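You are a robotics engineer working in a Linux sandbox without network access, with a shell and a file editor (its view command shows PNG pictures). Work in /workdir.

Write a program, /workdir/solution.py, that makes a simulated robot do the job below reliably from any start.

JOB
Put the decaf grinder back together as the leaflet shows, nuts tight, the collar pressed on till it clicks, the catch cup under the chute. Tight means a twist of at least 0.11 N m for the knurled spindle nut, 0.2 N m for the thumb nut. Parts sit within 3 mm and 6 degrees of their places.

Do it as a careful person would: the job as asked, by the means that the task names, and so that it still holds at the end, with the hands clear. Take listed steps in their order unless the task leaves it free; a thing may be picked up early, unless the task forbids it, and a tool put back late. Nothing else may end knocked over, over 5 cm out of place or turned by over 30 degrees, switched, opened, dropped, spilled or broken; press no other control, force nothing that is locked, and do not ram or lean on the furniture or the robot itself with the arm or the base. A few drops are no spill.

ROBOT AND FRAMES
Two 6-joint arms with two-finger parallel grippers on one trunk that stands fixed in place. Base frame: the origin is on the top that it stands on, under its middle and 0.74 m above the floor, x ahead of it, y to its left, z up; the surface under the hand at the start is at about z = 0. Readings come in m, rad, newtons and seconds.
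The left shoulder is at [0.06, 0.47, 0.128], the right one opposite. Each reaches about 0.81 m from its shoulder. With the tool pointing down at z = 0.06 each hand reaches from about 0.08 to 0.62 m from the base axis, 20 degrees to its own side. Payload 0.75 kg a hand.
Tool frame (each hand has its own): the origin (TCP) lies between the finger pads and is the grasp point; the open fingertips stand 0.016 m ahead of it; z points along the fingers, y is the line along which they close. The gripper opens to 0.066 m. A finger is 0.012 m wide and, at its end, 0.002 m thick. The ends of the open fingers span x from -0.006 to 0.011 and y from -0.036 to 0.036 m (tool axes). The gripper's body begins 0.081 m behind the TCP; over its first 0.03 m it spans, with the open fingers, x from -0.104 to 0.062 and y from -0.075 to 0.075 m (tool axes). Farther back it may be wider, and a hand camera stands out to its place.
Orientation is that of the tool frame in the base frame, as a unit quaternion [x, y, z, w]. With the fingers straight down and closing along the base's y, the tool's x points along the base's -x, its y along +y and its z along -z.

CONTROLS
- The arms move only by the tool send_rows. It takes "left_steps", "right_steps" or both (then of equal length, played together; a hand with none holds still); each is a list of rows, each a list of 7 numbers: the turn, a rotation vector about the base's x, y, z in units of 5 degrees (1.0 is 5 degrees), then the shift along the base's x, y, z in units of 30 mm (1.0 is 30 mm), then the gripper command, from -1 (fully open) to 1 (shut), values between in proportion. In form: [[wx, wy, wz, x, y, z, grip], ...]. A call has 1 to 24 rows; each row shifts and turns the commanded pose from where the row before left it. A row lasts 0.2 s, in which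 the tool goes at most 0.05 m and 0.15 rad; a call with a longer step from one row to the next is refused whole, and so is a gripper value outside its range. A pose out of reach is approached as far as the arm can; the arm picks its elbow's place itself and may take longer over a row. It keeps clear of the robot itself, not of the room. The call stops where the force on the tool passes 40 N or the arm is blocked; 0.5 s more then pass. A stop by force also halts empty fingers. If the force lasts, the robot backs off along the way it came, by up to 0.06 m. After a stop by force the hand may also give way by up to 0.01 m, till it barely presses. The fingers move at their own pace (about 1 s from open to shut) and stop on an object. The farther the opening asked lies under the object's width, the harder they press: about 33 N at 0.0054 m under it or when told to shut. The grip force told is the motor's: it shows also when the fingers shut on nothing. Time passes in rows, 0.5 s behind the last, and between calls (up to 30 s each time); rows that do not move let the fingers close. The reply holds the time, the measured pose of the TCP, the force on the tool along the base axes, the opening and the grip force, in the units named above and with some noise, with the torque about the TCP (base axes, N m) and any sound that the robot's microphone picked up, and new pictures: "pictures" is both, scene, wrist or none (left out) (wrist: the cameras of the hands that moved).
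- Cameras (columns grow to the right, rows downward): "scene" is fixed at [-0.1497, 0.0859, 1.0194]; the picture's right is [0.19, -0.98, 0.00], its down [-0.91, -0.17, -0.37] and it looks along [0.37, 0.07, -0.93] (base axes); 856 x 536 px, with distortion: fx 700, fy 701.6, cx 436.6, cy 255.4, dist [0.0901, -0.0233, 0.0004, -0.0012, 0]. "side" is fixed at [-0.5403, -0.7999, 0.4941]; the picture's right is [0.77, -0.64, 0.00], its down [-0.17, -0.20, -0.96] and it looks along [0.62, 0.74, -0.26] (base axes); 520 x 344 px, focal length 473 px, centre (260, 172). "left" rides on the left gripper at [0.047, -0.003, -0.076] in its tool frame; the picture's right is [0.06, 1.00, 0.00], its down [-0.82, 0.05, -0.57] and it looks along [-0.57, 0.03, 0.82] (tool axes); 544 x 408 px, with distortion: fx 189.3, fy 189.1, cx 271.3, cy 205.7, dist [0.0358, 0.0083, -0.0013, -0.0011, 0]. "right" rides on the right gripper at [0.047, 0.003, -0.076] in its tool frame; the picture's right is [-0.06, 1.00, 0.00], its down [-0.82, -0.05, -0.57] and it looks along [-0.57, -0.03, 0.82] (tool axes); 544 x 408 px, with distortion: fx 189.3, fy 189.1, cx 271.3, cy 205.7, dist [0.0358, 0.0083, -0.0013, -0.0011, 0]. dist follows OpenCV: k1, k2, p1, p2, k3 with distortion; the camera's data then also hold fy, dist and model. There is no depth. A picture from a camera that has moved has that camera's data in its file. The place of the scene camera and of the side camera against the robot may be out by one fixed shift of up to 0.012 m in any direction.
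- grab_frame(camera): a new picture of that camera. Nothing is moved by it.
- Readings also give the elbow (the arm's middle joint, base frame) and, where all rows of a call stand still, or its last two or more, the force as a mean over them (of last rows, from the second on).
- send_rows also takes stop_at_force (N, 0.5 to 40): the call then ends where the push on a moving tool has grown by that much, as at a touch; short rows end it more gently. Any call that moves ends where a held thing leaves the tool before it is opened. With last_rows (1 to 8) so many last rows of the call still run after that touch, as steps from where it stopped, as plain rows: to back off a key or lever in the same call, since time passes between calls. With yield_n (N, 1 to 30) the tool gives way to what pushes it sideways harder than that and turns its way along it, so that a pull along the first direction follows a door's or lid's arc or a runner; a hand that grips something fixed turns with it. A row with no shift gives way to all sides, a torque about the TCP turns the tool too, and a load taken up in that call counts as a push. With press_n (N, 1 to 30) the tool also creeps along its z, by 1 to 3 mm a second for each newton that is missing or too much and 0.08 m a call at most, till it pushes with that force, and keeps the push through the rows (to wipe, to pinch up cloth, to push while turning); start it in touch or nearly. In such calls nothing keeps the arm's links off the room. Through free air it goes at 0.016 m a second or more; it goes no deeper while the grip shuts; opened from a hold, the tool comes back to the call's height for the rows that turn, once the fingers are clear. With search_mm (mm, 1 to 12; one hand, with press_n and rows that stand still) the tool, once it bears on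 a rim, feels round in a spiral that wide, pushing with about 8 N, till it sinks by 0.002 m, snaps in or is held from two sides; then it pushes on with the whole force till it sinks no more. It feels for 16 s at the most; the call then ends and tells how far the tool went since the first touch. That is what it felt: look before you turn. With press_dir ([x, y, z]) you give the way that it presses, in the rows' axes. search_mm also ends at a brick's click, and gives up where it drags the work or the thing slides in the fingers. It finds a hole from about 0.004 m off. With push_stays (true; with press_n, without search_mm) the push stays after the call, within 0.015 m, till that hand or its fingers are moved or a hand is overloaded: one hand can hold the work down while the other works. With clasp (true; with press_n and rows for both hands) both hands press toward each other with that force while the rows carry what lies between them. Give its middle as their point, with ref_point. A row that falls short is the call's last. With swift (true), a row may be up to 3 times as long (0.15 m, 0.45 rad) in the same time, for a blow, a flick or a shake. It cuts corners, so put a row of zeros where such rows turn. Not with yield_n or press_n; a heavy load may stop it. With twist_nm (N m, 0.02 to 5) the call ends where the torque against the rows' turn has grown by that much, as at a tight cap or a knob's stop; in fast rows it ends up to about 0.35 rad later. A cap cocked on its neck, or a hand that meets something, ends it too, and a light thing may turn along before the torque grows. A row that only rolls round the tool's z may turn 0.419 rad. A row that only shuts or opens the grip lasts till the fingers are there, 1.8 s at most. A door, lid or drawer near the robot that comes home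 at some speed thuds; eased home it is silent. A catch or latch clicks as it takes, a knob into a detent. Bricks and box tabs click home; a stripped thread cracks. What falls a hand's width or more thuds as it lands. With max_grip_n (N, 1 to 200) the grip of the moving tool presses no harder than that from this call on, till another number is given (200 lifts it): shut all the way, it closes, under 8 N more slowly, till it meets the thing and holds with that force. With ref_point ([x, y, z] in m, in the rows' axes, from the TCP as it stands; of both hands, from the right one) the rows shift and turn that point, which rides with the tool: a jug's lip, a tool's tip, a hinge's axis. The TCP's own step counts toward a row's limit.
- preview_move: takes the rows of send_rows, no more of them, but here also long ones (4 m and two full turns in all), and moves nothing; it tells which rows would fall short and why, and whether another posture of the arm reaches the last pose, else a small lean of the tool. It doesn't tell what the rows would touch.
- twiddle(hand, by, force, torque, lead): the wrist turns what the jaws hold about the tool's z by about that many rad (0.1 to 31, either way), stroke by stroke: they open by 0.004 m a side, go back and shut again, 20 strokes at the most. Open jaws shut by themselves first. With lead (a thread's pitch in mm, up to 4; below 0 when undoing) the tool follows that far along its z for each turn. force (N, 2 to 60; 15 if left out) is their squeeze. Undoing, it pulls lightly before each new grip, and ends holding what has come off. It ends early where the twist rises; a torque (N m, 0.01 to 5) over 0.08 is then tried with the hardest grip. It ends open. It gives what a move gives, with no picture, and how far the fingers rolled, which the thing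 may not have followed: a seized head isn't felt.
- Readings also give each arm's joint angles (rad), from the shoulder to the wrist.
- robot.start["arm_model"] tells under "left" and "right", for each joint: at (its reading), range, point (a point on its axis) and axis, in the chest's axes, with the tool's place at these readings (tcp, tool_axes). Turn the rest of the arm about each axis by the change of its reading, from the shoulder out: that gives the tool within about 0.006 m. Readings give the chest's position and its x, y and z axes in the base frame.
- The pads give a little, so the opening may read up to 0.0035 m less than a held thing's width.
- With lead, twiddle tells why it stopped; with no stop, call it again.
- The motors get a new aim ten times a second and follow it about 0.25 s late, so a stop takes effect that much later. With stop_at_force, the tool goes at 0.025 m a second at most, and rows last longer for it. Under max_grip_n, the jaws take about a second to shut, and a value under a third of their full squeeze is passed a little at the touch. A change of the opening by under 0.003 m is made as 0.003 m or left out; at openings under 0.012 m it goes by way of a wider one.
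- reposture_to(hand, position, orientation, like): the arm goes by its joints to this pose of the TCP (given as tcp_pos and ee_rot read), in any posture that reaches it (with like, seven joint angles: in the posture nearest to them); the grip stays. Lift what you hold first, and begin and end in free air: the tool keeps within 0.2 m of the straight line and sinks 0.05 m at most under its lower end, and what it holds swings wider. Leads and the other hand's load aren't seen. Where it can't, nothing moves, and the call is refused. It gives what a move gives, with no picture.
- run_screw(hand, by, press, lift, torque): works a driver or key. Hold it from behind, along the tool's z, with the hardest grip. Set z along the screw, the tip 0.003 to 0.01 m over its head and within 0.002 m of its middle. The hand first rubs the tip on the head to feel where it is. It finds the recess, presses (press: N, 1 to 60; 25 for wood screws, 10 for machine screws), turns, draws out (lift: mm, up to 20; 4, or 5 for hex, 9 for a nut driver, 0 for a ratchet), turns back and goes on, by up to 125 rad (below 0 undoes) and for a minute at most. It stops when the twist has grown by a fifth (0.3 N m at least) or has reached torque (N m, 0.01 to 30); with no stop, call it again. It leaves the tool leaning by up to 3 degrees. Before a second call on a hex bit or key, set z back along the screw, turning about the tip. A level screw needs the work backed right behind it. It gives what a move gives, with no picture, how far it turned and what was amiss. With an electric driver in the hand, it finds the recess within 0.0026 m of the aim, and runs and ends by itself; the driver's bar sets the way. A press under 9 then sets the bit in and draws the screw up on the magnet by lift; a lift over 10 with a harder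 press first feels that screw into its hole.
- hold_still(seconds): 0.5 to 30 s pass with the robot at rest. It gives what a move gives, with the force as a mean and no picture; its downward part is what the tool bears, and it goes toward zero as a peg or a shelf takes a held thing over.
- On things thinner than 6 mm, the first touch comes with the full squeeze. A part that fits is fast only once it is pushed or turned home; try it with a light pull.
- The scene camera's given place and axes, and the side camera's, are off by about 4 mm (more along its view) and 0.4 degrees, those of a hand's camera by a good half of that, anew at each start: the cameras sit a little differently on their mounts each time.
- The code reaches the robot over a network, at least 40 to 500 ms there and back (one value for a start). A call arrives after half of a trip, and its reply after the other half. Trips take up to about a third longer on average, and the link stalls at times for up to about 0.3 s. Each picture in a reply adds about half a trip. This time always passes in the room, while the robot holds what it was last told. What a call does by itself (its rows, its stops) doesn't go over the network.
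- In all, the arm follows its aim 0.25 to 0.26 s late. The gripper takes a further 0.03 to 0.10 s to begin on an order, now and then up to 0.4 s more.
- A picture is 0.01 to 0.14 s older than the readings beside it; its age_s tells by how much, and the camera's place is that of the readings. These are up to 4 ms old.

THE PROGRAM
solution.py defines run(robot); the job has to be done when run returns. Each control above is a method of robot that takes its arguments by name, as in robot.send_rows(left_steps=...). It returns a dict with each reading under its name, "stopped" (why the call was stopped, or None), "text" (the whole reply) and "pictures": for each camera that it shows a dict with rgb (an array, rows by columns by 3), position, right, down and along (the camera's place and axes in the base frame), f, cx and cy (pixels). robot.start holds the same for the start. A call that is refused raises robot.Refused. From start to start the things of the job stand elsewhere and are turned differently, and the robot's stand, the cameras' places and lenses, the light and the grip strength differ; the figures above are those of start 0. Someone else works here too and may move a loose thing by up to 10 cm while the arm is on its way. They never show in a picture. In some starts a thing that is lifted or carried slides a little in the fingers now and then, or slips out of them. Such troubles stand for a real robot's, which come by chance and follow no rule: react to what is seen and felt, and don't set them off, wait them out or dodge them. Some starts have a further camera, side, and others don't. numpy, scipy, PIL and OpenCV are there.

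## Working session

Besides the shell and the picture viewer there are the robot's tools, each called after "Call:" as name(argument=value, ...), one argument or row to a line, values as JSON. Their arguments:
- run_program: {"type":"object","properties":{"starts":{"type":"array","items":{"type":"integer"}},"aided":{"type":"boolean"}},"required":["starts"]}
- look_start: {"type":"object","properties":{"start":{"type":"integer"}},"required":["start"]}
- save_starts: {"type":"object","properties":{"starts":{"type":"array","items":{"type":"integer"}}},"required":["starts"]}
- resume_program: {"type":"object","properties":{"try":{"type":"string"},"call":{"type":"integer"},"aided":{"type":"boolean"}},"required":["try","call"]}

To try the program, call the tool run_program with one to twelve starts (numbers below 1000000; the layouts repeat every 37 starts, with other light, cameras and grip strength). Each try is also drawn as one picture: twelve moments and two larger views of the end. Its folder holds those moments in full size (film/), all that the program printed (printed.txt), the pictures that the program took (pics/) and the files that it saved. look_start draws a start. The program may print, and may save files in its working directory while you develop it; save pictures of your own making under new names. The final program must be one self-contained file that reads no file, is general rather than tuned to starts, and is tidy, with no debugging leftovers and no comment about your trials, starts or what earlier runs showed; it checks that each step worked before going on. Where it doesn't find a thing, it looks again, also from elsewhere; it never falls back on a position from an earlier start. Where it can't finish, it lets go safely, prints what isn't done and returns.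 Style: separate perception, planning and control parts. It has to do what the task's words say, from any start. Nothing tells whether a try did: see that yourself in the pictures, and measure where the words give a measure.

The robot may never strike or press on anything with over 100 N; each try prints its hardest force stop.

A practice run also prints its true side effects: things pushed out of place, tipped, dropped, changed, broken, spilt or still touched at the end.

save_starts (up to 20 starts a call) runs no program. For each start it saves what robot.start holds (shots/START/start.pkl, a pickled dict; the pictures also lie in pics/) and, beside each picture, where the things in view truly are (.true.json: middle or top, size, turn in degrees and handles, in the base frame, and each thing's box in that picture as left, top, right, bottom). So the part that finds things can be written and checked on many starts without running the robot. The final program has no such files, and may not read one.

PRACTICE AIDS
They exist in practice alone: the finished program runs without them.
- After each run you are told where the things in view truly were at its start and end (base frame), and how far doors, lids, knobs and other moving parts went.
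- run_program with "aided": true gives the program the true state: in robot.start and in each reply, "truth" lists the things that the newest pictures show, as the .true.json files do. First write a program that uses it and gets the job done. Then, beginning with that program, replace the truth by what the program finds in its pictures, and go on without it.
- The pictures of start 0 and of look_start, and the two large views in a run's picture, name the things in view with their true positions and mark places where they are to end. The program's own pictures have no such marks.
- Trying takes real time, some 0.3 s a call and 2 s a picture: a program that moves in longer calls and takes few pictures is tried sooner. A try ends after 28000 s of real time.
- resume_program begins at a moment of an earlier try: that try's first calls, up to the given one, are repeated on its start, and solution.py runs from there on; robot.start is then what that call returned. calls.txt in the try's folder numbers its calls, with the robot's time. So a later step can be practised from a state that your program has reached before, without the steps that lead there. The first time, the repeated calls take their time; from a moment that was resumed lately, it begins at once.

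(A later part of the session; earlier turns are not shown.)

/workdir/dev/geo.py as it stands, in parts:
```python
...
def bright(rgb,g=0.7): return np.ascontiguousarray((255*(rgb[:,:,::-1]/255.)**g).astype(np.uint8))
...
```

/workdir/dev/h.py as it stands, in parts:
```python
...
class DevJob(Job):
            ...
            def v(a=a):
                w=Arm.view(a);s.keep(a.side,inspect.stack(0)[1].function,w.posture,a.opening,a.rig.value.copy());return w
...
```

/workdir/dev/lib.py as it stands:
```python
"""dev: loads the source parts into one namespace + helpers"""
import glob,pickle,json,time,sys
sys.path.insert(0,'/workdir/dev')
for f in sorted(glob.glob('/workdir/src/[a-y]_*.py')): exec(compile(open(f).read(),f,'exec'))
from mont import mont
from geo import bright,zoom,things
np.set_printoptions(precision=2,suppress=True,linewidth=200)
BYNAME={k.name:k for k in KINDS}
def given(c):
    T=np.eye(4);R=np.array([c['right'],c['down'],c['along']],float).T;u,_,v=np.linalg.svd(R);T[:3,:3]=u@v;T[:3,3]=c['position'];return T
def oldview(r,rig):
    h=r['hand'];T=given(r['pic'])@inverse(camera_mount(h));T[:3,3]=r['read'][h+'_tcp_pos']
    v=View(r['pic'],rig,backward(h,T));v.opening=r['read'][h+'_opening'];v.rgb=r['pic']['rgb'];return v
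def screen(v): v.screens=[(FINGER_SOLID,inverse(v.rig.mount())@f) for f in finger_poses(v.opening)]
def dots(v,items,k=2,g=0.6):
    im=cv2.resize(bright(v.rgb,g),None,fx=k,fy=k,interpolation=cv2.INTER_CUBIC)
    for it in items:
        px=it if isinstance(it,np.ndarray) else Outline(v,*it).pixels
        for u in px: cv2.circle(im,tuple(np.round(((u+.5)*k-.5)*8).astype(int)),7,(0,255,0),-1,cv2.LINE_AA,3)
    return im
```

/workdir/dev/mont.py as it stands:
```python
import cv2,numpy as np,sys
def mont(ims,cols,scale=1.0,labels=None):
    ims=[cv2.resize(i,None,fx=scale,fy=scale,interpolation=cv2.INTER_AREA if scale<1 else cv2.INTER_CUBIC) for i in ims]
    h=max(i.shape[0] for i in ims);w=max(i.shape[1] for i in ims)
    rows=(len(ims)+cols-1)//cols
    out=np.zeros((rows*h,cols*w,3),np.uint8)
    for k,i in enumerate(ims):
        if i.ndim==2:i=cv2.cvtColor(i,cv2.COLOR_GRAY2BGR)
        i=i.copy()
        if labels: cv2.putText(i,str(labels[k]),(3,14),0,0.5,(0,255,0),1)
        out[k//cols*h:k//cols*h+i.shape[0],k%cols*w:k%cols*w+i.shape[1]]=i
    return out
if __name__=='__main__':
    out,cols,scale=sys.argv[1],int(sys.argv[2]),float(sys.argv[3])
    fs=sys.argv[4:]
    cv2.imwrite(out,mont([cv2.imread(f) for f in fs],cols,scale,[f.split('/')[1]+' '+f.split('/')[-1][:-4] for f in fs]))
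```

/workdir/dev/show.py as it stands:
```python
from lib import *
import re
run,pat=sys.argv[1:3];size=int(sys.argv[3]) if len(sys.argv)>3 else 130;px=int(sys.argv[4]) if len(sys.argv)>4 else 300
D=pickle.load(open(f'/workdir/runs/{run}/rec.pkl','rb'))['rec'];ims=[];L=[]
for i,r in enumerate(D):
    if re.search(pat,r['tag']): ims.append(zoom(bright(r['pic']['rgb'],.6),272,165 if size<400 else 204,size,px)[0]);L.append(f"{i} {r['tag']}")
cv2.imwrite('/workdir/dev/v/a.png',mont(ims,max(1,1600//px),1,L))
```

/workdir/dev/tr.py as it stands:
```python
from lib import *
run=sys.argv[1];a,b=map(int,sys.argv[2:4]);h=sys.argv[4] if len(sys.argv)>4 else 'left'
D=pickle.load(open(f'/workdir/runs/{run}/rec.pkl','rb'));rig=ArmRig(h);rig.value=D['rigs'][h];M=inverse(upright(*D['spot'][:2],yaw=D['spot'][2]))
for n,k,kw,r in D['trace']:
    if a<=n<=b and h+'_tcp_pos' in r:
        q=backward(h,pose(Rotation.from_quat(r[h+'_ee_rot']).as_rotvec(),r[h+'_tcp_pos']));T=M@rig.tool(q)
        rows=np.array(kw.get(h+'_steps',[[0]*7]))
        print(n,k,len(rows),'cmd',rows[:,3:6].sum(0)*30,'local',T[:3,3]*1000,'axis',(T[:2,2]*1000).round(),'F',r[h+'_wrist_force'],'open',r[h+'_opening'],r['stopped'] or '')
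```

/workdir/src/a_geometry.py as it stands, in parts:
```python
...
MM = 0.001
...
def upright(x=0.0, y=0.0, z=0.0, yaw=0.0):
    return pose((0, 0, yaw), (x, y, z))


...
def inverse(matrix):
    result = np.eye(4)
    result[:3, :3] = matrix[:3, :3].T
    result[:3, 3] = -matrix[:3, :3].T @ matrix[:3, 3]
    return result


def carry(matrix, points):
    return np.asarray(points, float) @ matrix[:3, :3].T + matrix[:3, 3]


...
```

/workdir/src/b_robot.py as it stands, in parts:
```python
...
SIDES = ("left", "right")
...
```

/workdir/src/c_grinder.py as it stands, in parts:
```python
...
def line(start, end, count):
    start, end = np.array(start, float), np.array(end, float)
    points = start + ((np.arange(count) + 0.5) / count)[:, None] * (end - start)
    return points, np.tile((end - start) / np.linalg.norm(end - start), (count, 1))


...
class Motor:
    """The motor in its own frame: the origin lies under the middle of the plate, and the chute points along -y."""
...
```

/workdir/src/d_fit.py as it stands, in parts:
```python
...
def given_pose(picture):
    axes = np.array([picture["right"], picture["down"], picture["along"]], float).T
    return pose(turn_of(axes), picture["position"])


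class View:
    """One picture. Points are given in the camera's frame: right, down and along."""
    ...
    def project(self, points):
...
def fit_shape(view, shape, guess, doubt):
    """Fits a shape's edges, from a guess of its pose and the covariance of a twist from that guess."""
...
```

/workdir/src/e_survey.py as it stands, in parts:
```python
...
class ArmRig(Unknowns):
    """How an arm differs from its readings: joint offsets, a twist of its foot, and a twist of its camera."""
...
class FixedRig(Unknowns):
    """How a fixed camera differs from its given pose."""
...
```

Call:
run_program(
  starts=[2],
  aided=true,
)

```text
start 2: the program ran to its end; ended at 404 s after 324 calls; force stops 0; side effects: none; picture: runs/027_start2/film.png
truly, at the start (base frame, m): grinder motor middle [0.342, 0.158, 0.078], turned -90.0 degrees; brass bearing middle [0.251, 0.371, 0.004], turned -10.0 degrees; sweeper middle [0.275, 0.428, 0.005], turned 105.0 degrees; cone burr middle [0.169, 0.171, 0.01], turned -99.0 degrees; red bush middle [0.183, 0.397, 0.005], turned 159.0 degrees; burr housing middle [0.438, 0.397, 0.017], turned -84.0 degrees; ring burr middle [0.522, 0.058, 0.014], turned 73.0 degrees; bean hopper middle [0.173, -0.192, 0.038], turned 158.0 degrees; knobbed lid middle [0.495, -0.124, 0.014], turned 12.0 degrees; catch cup middle [0.384, -0.006, 0.029], turned 75.0 degrees; knurled spindle nut middle [0.191, 0.453, 0.006], turned -166.0 degrees; thumb nut middle [0.306, -0.249, 0.007], turned -4.0 degrees; thumb nut middle [0.173, 0.086, 0.007], turned 2.0 degrees; grind collar middle [0.299, -0.129, 0.015], turned 8.0 degrees; grinder leaflet middle [0.612, 0.364, 0.133], turned -90.0 degrees; tap handle middle [0.275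, -0.43, 0.07], turned 90.0 degrees
truly, at the end (base frame, m): grinder motor middle [0.343, 0.158, 0.078], turned -90.0 degrees; brass bearing middle [0.251, 0.371, 0.004], turned -10.0 degrees; sweeper middle [0.275, 0.428, 0.005], turned 105.0 degrees; cone burr middle [0.169, 0.171, 0.01], turned -99.0 degrees; red bush middle [0.183, 0.397, 0.005], turned 159.0 degrees; burr housing middle [0.374, 0.159, 0.117], turned -89.0 degrees; ring burr middle [0.374, 0.158, 0.128], turned 76.0 degrees; bean hopper middle [0.374, 0.159, 0.183], turned -48.0 degrees; knobbed lid middle [0.374, 0.159, 0.227], turned -10.0 degrees; catch cup middle [0.288, 0.156, 0.041], turned 55.0 degrees; knurled spindle nut middle [0.191, 0.453, 0.006], turned -166.0 degrees; thumb nut middle [0.306, -0.249, 0.007], turned -4.0 degrees; thumb nut middle [0.173, 0.086, 0.007], turned 2.0 degrees; grind collar middle [0.374, 0.159, 0.141], turned 124.0 degrees; tap handle middle [0.275, -0.43, 0.07], turned 90.0 degrees; tap handle middle [0.335, -0.43, 0.07], turned 90.0 degrees
0.52 tilt 0.0 None at [140.56  -6.8  -57.56] [[0.139, -0.008, 0.014]]
  257 load q 0.73 s 1 [ -5.7 -13.1   1.    0.4  -0.2  -0.7] 0.0202
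  259 load q 0.63 s 1 [ -6.4 -12.9   0.2   0.4  -0.3  -0.8] 0.0202
  261 load q 0.71 s 1 [ -5.8 -12.6   0.6   0.4  -0.3  -0.9] 0.0202
  270 try free True foot 213.26 force [ 11.6 -10.5   7.7] 
  271 home  true local [-1. 32.] z [0.213, 0.242] tilt 1 yaw -10.0 (age 0) believed [ -0.02  31.56 213.42] F [ 11.6 -10.5   7.7]
  275 fitted off [-0.09  0.9  -0.51] quality 0.6299999952316284 true local [-1. 32.] z [0.213, 0.241] tilt 0 yaw -10.0 (age 0)
== catch cup call 275 real 284s
  279 plan left cost 2.2 yaw -2.88 tilt -0.4 None at [ 386.58   -3.62 1309.  ] [[0.384, -0.006, 0.029]]
  294 load q 0.70 s 12 [-37.8 -47.9 -49.7   2.   -1.9   1.5] 0.0506
  296 load q 0.71 s 3 [-14.7  -7.3   2.7   0.1  -0.1   2.5] 0.0506
  301 load q 0.70 s 36 [-93.4 -41.3  22.1   2.1  -4.2   2.2] 0.0506
  302 home  true local [  0. -79.] z [0.014, 0.072] tilt 1 yaw 61.0 (age 0) believed [ -0.2  -72.02  15.41] F [-3.7  6.6  0.3]
  304 load q 0.62 s 5 [-26.1  14.8  76.3  -0.6  -1.4   0.9] 0.0506
  305 home  true local [  1. -65.] z [0.011, 0.074] tilt 4 yaw 61.0 (age 0) believed [  2.11 -60.04  14.9 ] F [-6.3  8.1  1.5]
  307 load q 0.74 s 4 [-28.2  -0.2  43.    0.1  -1.5   1.2] 0.0506
  308 home  true local [  0. -57.] z [0.011, 0.075] tilt 5 yaw 59.0 (age 0) believed [  0.21 -51.82  15.17] F [-4.9  7.  -0.1]
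  310 load q 0.62 s 40 [-95.8 -23.   77.6   0.8  -4.1   1.4] 0.0506
  311 home  true local [  1. -52.] z [0.011, 0.076] tilt 6 yaw 58.0 (age 0) believed [  1.77 -44.42  16.69] F [-5.1  6.8  0.7]
  317 home  true local [  2. -49.] z [0.01, 0.079] tilt 10 yaw 57.0 (age 0) believed [  2.74 -39.71  17.45] F [-13.5  11.4   7.6]
  320 home  true local [  1. -50.] z [0.01, 0.079] tilt 10 yaw 56.0 (age 0) believed [  2.39 -39.02  16.95] F [-8.9  2.7 12.9]
  324 fitted off [ 1.98 -2.3   1.1 ] quality 0.7599999904632568 true local [  2. -55.] z [0.012, 0.07] tilt 0 yaw 55.0 (age 0)
Traceback (most recent call last):
  File "solution.py", line 1850, in dev_run
    else: j.do()
          ~~~~^^
  File "solution.py", line 1749, in do
    self.rest(arm)
    ~~~~~~~~~^^^^^
  File "solution.py", line 1472, in rest
    self.move(arm, rest_pose(arm.side))
    ~~~~~~~~~^^^^^^^^^^^^^^^^^^^^^^^^^^
  File "solution.py", line 1463, in move
    raise Mishap(f"the {arm.side} arm has no free route")
<run_path>.Mishap: the left arm has no free route

calls 324 real 342s
```

```bash
cd /workdir; cut -c1-170 runs/027_start2/printed.txt | grep -v " load " | head -64; python3 dev/tr.py 027_start2 295 324; python3 dev/show.py 027_start2 'catch cup' 300 400
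```

```text
== burr housing call 17 real 22s
  20 plan left cost 0.1 yaw -0.66 tilt 0.0 None at [  437.1    400.88 -1457.28] [[0.438, 0.397, 0.017]]
  52 try free True foot 99.51 force [ 4.1 -2.5 16.2] 
  53 home  true local [ 0. 31.] z [0.1, 0.134] tilt 0 yaw -89.0 (age 0) believed [ 0.75 31.09 99.4 ] F [ 4.1 -2.5 16.2]
  57 fitted off [ 0.5  -0.08 -0.25] quality 0.7200000286102295 true local [ 0. 31.] z [0.1, 0.134] tilt 0 yaw -89.0 (age 0)
== ring burr call 57 real 60s
  60 plan left cost 1.1 yaw -0.79 tilt 0.2 None at [ 522.68   61.85 1274.09] [[0.522, 0.058, 0.014]]
  97 try free True foot 113.7 force [ 3.1 -1.9 15.9] 
  98 home  true local [ 0. 32.] z [0.114, 0.142] tilt 0 yaw 76.0 (age 0) believed [  0.2   31.14 113.92] F [ 3.1 -1.9 15.9]
  102 fitted off [ 0.54 -0.37  0.88] quality 0.8399999737739563 true local [ 0. 32.] z [0.114, 0.142] tilt 0 yaw 76.0 (age 0)
== grind collar call 102 real 104s
  106 plan left cost 2.1 yaw 2.36 tilt -0.4 None at [ 301.32 -126.66  139.63] [[0.299, -0.129, 0.015]]
  138 try free False foot 135.33 force [  9.1 -12.    2.5] 
   call 153 {'heard': 'snap'}
  154 try free True foot 127.98 force [  4.8 -10.2  17.4] 
  156 home  true local [ 0. 32.] z [0.126, 0.156] tilt 0 yaw 124.0 (age 0) believed [ -0.26  31.77 128.  ] F [-2.8  4.3 -4.7]
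  160 fitted off [ 0.63  0.2  -0.09] quality 0.6000000238418579 true local [ 0. 32.] z [0.126, 0.156] tilt 0 yaw 124.0 (age 0)
== bean hopper call 160 real 157s
  164 plan left cost 2.7 yaw 1.31 tilt -0.6 None at [ 175.   -191.   2757.62] [[0.173, -0.192, 0.038]]
  200 try free True foot 145.23 force [  5.9 -12.    8.2] 
  201 home  true local [-2. 32.] z [0.145, 0.22] tilt 0 yaw -48.0 (age 0) believed [ -0.63  31.11 145.29] F [  5.9 -12.    8.2]
  205 fitted off [-0.26  0.24  0.84] quality 0.8700000047683716 true local [-2. 32.] z [0.145, 0.22] tilt 0 yaw -48.0 (age 0)
== knobbed lid call 205 real 210s
  217 plan right cost 1.4 yaw 0.79 tilt 0.0 [ 0.14 -0.  ] at [ 496.42 -122.06  209.44] [[0.495, -0.124, 0.014]]
  245 plan left cost 0.2 yaw -0.52 tilt 0.0 None at [140.56  -6.8  -57.56] [[0.139, -0.008, 0.014]]
  270 try free True foot 213.26 force [ 11.6 -10.5   7.7] 
  271 home  true local [-1. 32.] z [0.213, 0.242] tilt 1 yaw -10.0 (age 0) believed [ -0.02  31.56 213.42] F [ 11.6 -10.5   7.7]
  275 fitted off [-0.09  0.9  -0.51] quality 0.6299999952316284 true local [-1. 32.] z [0.213, 0.241] tilt 0 yaw -10.0 (age 0)
== catch cup call 275 real 284s
  279 plan left cost 2.2 yaw -2.88 tilt -0.4 None at [ 386.58   -3.62 1309.  ] [[0.384, -0.006, 0.029]]
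  302 home  true local [  0. -79.] z [0.014, 0.072] tilt 1 yaw 61.0 (age 0) believed [ -0.2  -72.02  15.41] F [-3.7  6.6  0.3]
  305 home  true local [  1. -65.] z [0.011, 0.074] tilt 4 yaw 61.0 (age 0) believed [  2.11 -60.04  14.9 ] F [-6.3  8.1  1.5]
  308 home  true local [  0. -57.] z [0.011, 0.075] tilt 5 yaw 59.0 (age 0) believed [  0.21 -51.82  15.17] F [-4.9  7.  -0.1]
  311 home  true local [  1. -52.] z [0.011, 0.076] tilt 6 yaw 58.0 (age 0) believed [  1.77 -44.42  16.69] F [-5.1  6.8  0.7]
  317 home  true local [  2. -49.] z [0.01, 0.079] tilt 10 yaw 57.0 (age 0) believed [  2.74 -39.71  17.45] F [-13.5  11.4   7.6]
  320 home  true local [  1. -50.] z [0.01, 0.079] tilt 10 yaw 56.0 (age 0) believed [  2.39 -39.02  16.95] F [-8.9  2.7 12.9]
  324 fitted off [ 1.98 -2.3   1.1 ] quality 0.7599999904632568 true local [  2. -55.] z [0.012, 0.07] tilt 0 yaw 55.0 (age 0)
Traceback (most recent call last):
  File "solution.py", line 1850, in dev_run
    else: j.do()
          ~~~~^^
  File "solution.py", line 1749, in do
    self.rest(arm)
    ~~~~~~~~~^^^^^
  File "solution.py", line 1472, in rest
    self.move(arm, rest_pose(arm.side))
    ~~~~~~~~~^^^^^^^^^^^^^^^^^^^^^^^^^^
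  File "solution.py", line 1463, in move
    raise Mishap(f"the {arm.side} arm has no free route")
<run_path>.Mishap: the left arm has no free route

calls 324 real 342s
295 send_rows 14 cmd [-146.33  167.41  -24.5 ] local [  -0.9  -101.69   87.34] axis [  3. 375.] F [1.1, -0.6, 4.3] open 0.0506 
297 send_rows 5 cmd [ -0.2   -0.79 -17.28] local [   0.17 -100.98   70.11] axis [ -4. 381.] F [0.3, -0.3, 4.4] open 0.0506 
298 send_rows 3 cmd [-0.25 -0.39 -5.2 ] local [   0.83 -101.66   64.88] axis [ -5. 381.] F [0.9, -0.7, 3.4] open 0.0506 
299 send_rows 2 cmd [ 0.06  0.01 -2.13] local [   0.83 -101.64   63.11] axis [ -2. 388.] F [1.3, -1.3, 4.4] open 0.0506 
300 send_rows 9 cmd [23.69 -2.68  3.77] local [ -0.03 -81.37  63.38] axis [  2. 392.] F [-3.7, 6.6, 0.3] open 0.0506 
303 send_rows 7 cmd [14.72 -1.58  0.16] local [  0.51 -66.18  62.4 ] axis [ 12. 333.] F [-6.3, 8.1, 1.5] open 0.0506 
306 send_rows 6 cmd [ 9.19  1.96 -0.41] local [  0.09 -57.31  62.78] axis [  2. 314.] F [-4.9, 7.0, -0.1] open 0.0506 
309 send_rows 3 cmd [ 5.07 -0.29  0.24] local [  0.4  -52.54  62.93] axis [  7. 296.] F [-5.1, 6.8, 0.7] open 0.0506 
312 send_rows 1 cmd [2.   0.1  0.01] local [  0.73 -50.66  63.03] axis [  8. 298.] F [-6.4, 6.8, 1.6] open 0.0506 
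313 send_rows 1 cmd [2.   0.1  0.01] local [  0.81 -50.54  63.13] axis [  6. 296.] F [-8.4, 9.6, 3.0] open 0.0506 
314 send_rows 1 cmd [2.   0.09 0.01] local [  0.81 -49.15  63.43] axis [  6. 296.] F [-9.1, 10.8, 2.9] open 0.0504 
315 send_rows 1 cmd [2.   0.09 0.01] local [  1.5  -47.87  64.12] axis [  7. 296.] F [-11.7, 10.3, 5.5] open 0.0504 
316 send_rows 1 cmd [2.   0.08 0.01] local [  1.49 -47.55  63.92] axis [  5. 294.] F [-13.5, 11.4, 7.6] open 0.0502 
318 send_rows 1 cmd [-1.19  3.14 -4.54] local [  1.47 -47.35  63.8 ] axis [  5. 292.] F [-8.8, 1.9, 14.0] open 0.0502 
319 send_rows 1 cmd [ 0.01  0.01 -1.  ] local [  0.87 -46.93  63.71] axis [  3. 292.] F [-8.9, 2.7, 12.9] open 0.0502 
321 reposture_to 1 cmd [0 0 0] local [  1.09 -46.94  63.82] axis [  3. 294.] F [-0.3, 0.9, -1.3] open 0.0499 
322 send_rows 1 cmd [0. 0. 0.] local [  1.47 -47.54  63.91] axis [  4. 292.] F [-0.2, -2.2, -1.3] open 0.0609 
323 send_rows 6 cmd [-0.66 -0.78 46.24] local [  1.13 -46.97 102.06] axis [ 11. 291.] F [0.3, -0.6, -6.9] open 0.0609 
```

View /workdir/dev/v/a.png

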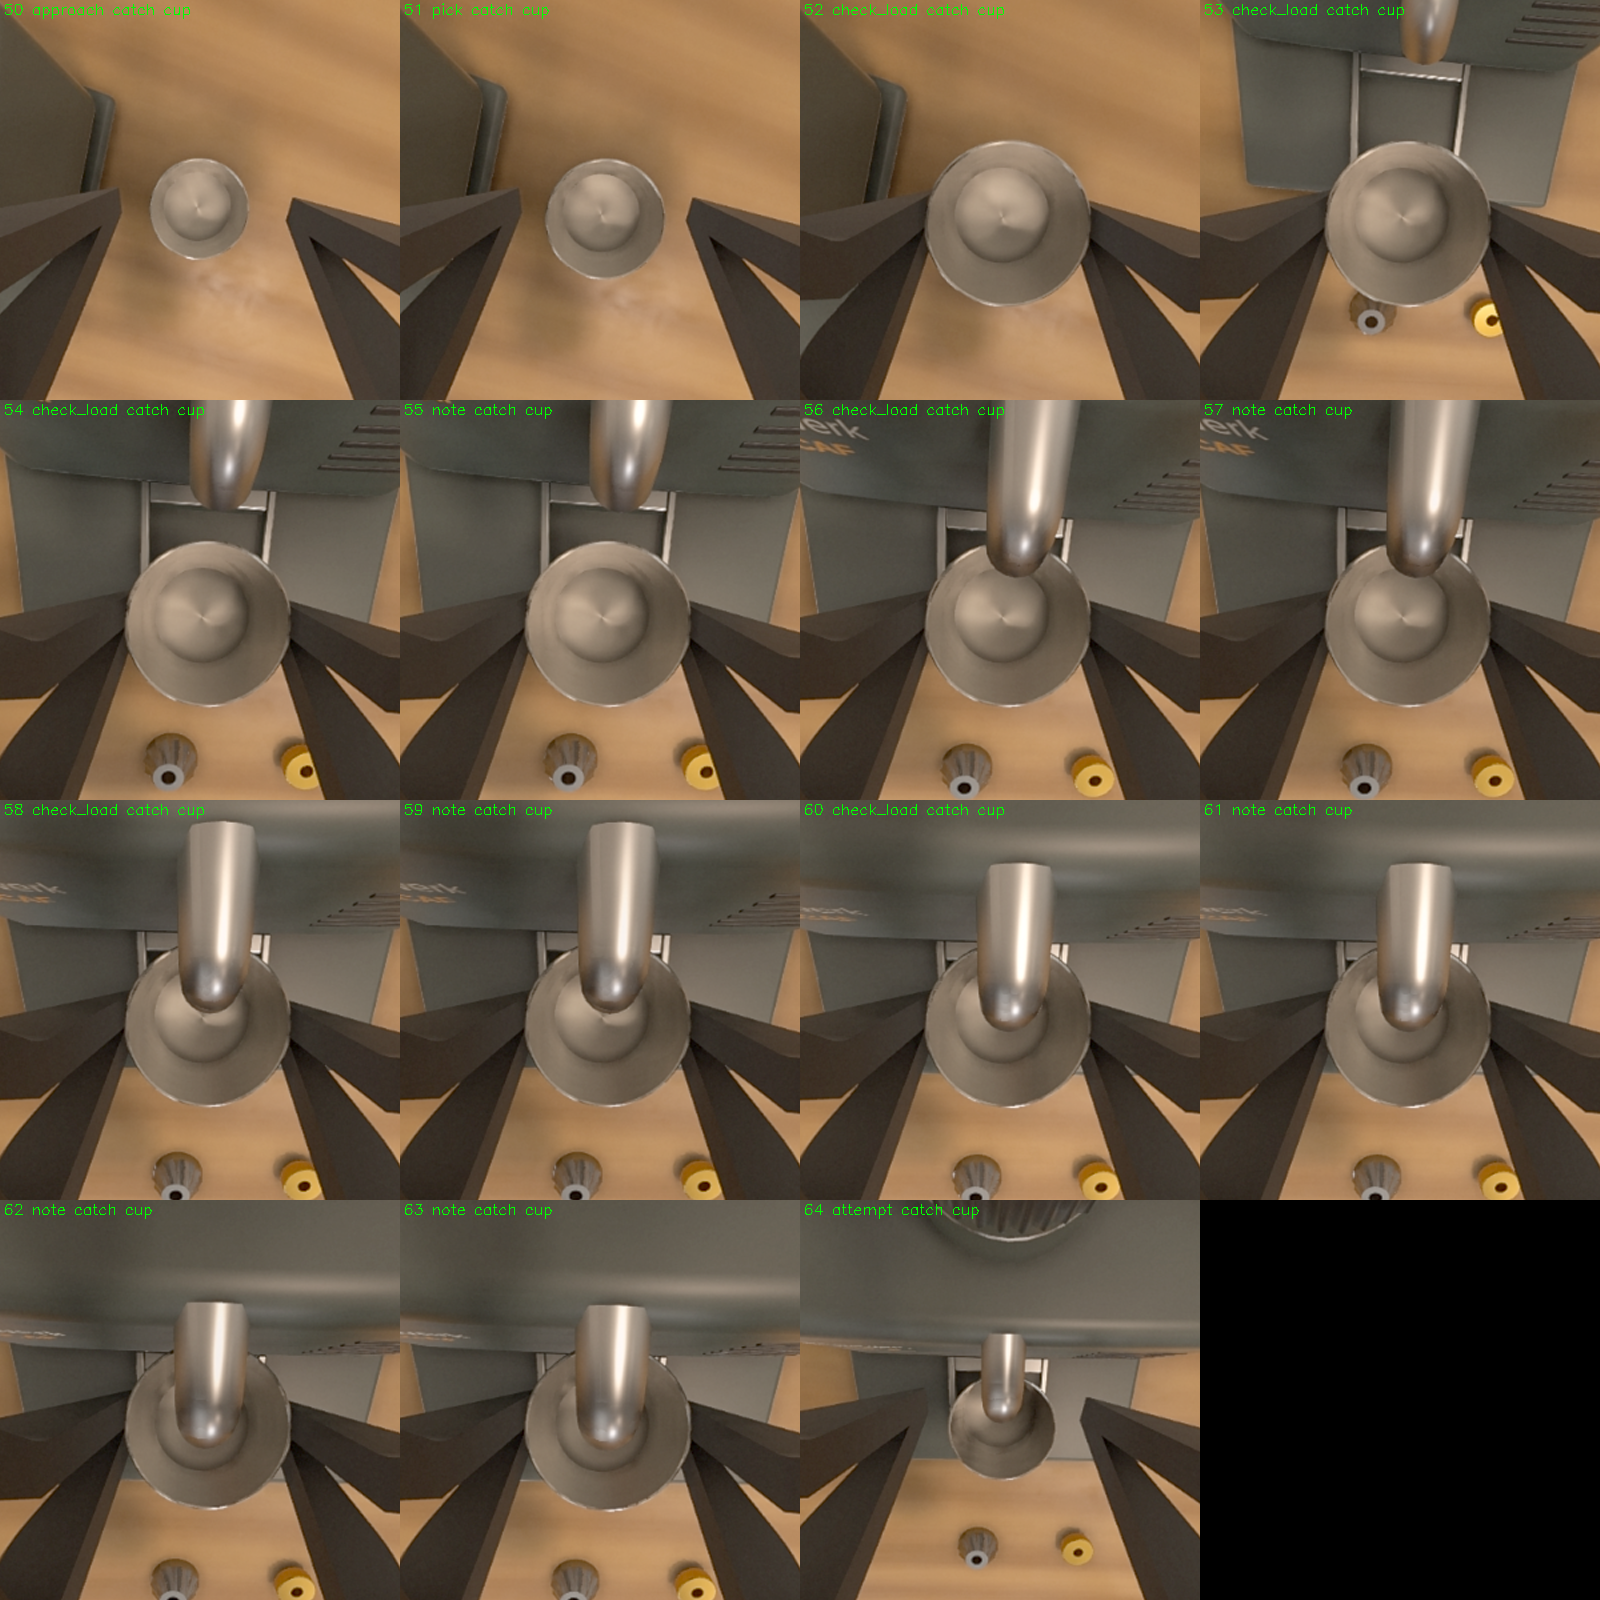

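```bash
cd /workdir; cat >> dev/lib.py <<'E'
def load(run): return pickle.load(open(f'/workdir/runs/{run}/rec.pkl','rb'))
def recview(r,rigvalue=None):
    h=r['hand']
    if h in SIDES:
        rig=ArmRig(h);rig.value=(r['rig'] if rigvalue is None else rigvalue).copy();v=View(r['pic'],rig,r['q']);v.opening=r['opening'];screen(v)
    else: v=View(r['pic'],FixedRig(),given_pose(r['pic']))
    v.rgb=r['pic']['rgb'];return v
def truepose(r,name,k=0):
    t=r['truth'][name][k];return upright(*t['centre'][:2],t['foot_top_z'][0],np.radians(t['yaw']))
E
cat > dev/k7.py <<'E'
from lib import *
D=load('027_start2')['rec'];ims=[]
for i in (53,54,58,64):
    r=D[i];v=recview(r);M=inverse(v.camera)@truepose(r,'grinder motor')
    f=fit_shape(v,Motor(),M,np.diag(np.square([.003,.003,.01,.001,.001,.001])));M=f.place;print(f.quality)
    P=[line([-27,y,z],[27,y,z],12)[0]*MM for y,z in((-24,19),(-24,12))]+[line([x,-73,19],[x,-20,19],12)[0]*MM for x in(-27.6,27.6)]
    P+=[line([0,-18,92],[0,-50,84],8)[0]*MM]
    im=dots(v,[v.project(carry(M,np.concatenate(P)))],k=5);ims.append(im[100:1000,950:1750])
cv2.imwrite('/workdir/dev/v/a.png',np.vstack([np.hstack(ims[:2]),np.hstack(ims[2:])])[...,::-1][::1])
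E
python3 dev/k7.py; ls runs/003_start0/pics runs/004_start0/pics | head -40
```

```text
0.93423355
0.64738315
0.7323269
0.60843617
runs/003_start0/pics:
000_left.json
000_left.png
000_right.json
000_right.png
000_scene.json
000_scene.png
000_side.json
000_side.png
001_left.json
001_left.png
003_left.json
003_left.png
005_left.json
005_left.png
008_left.json
008_left.png
010_left.json
010_left.png
012_left.json
012_left.png
015_left.json
015_left.png
017_left.json
017_left.png
019_left.json
019_left.png

runs/004_start0/pics:
000_left.json
000_left.png
000_right.json
000_right.png
000_scene.json
000_scene.png
000_side.json
000_side.png
005_left.json
005_left.png
007_left.json
```

View /workdir/dev/v/a.png

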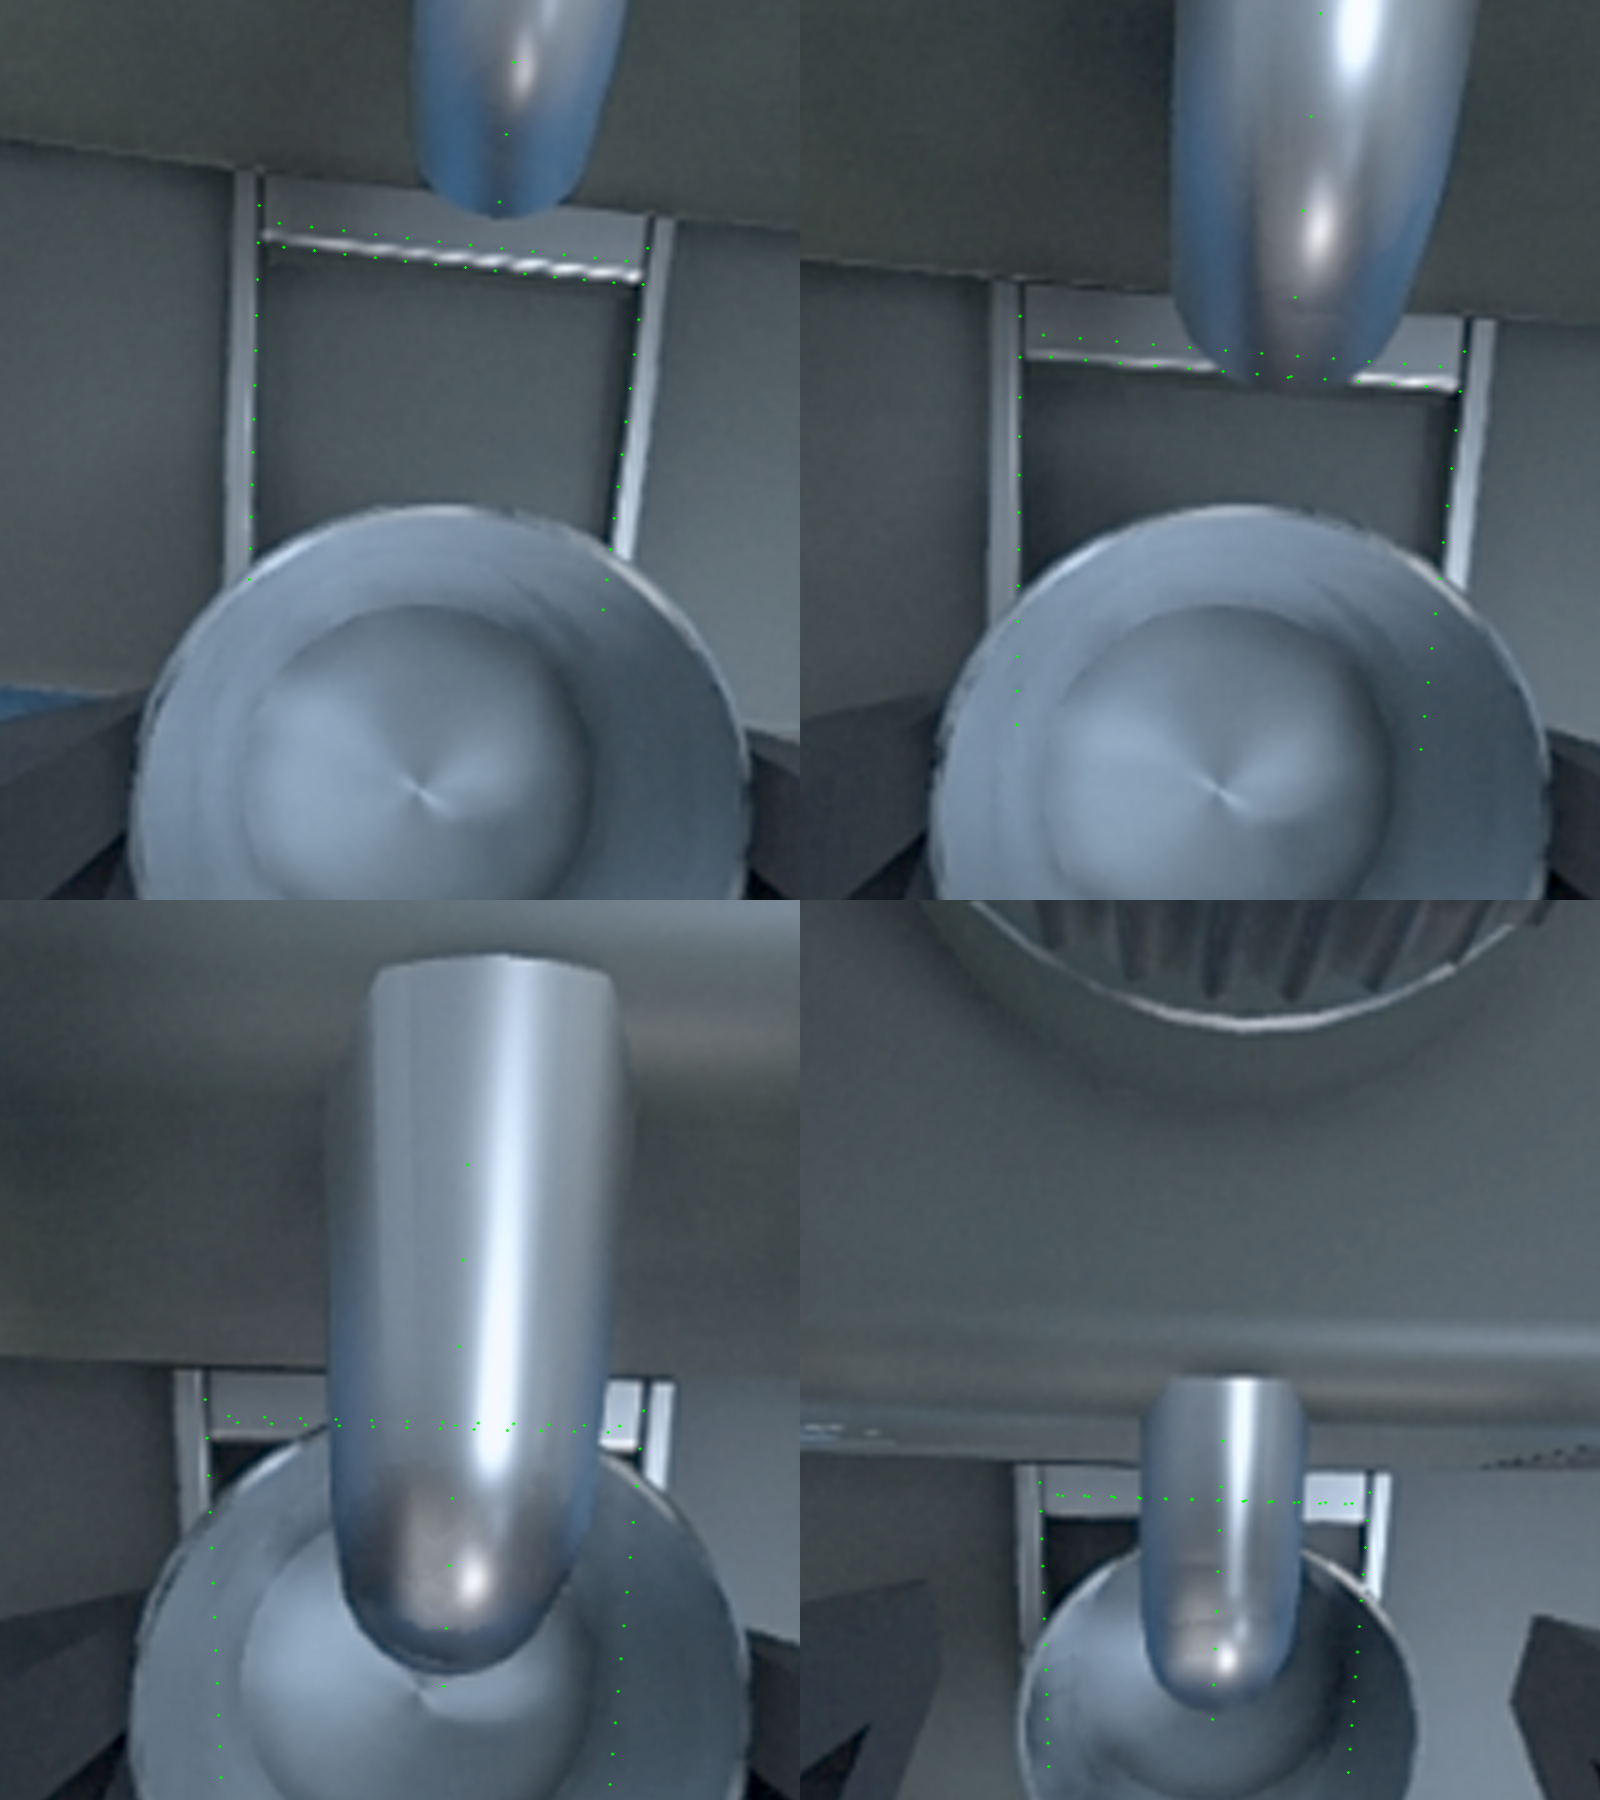

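```bash
cd /workdir; cat > dev/k8.py <<'E'
from lib import *
fs=sorted(glob.glob('/workdir/runs/003_start0/pics/0*_left.png'))[1:]+sorted(glob.glob('/workdir/runs/004_start0/pics/0*_left.png'))[1:]
ims=[cv2.resize(bright(cv2.imread(f)[...,::-1],.7),(272,204)) for f in fs[:24]]
cv2.imwrite('/workdir/dev/v/a.png',mont(ims,6,1,[f[14:17]+' '+f[-12:-9] for f in fs[:24]]))
E
python3 dev/k8.py; ls dev/v | head -50
```

```text
a.png
b.png
```

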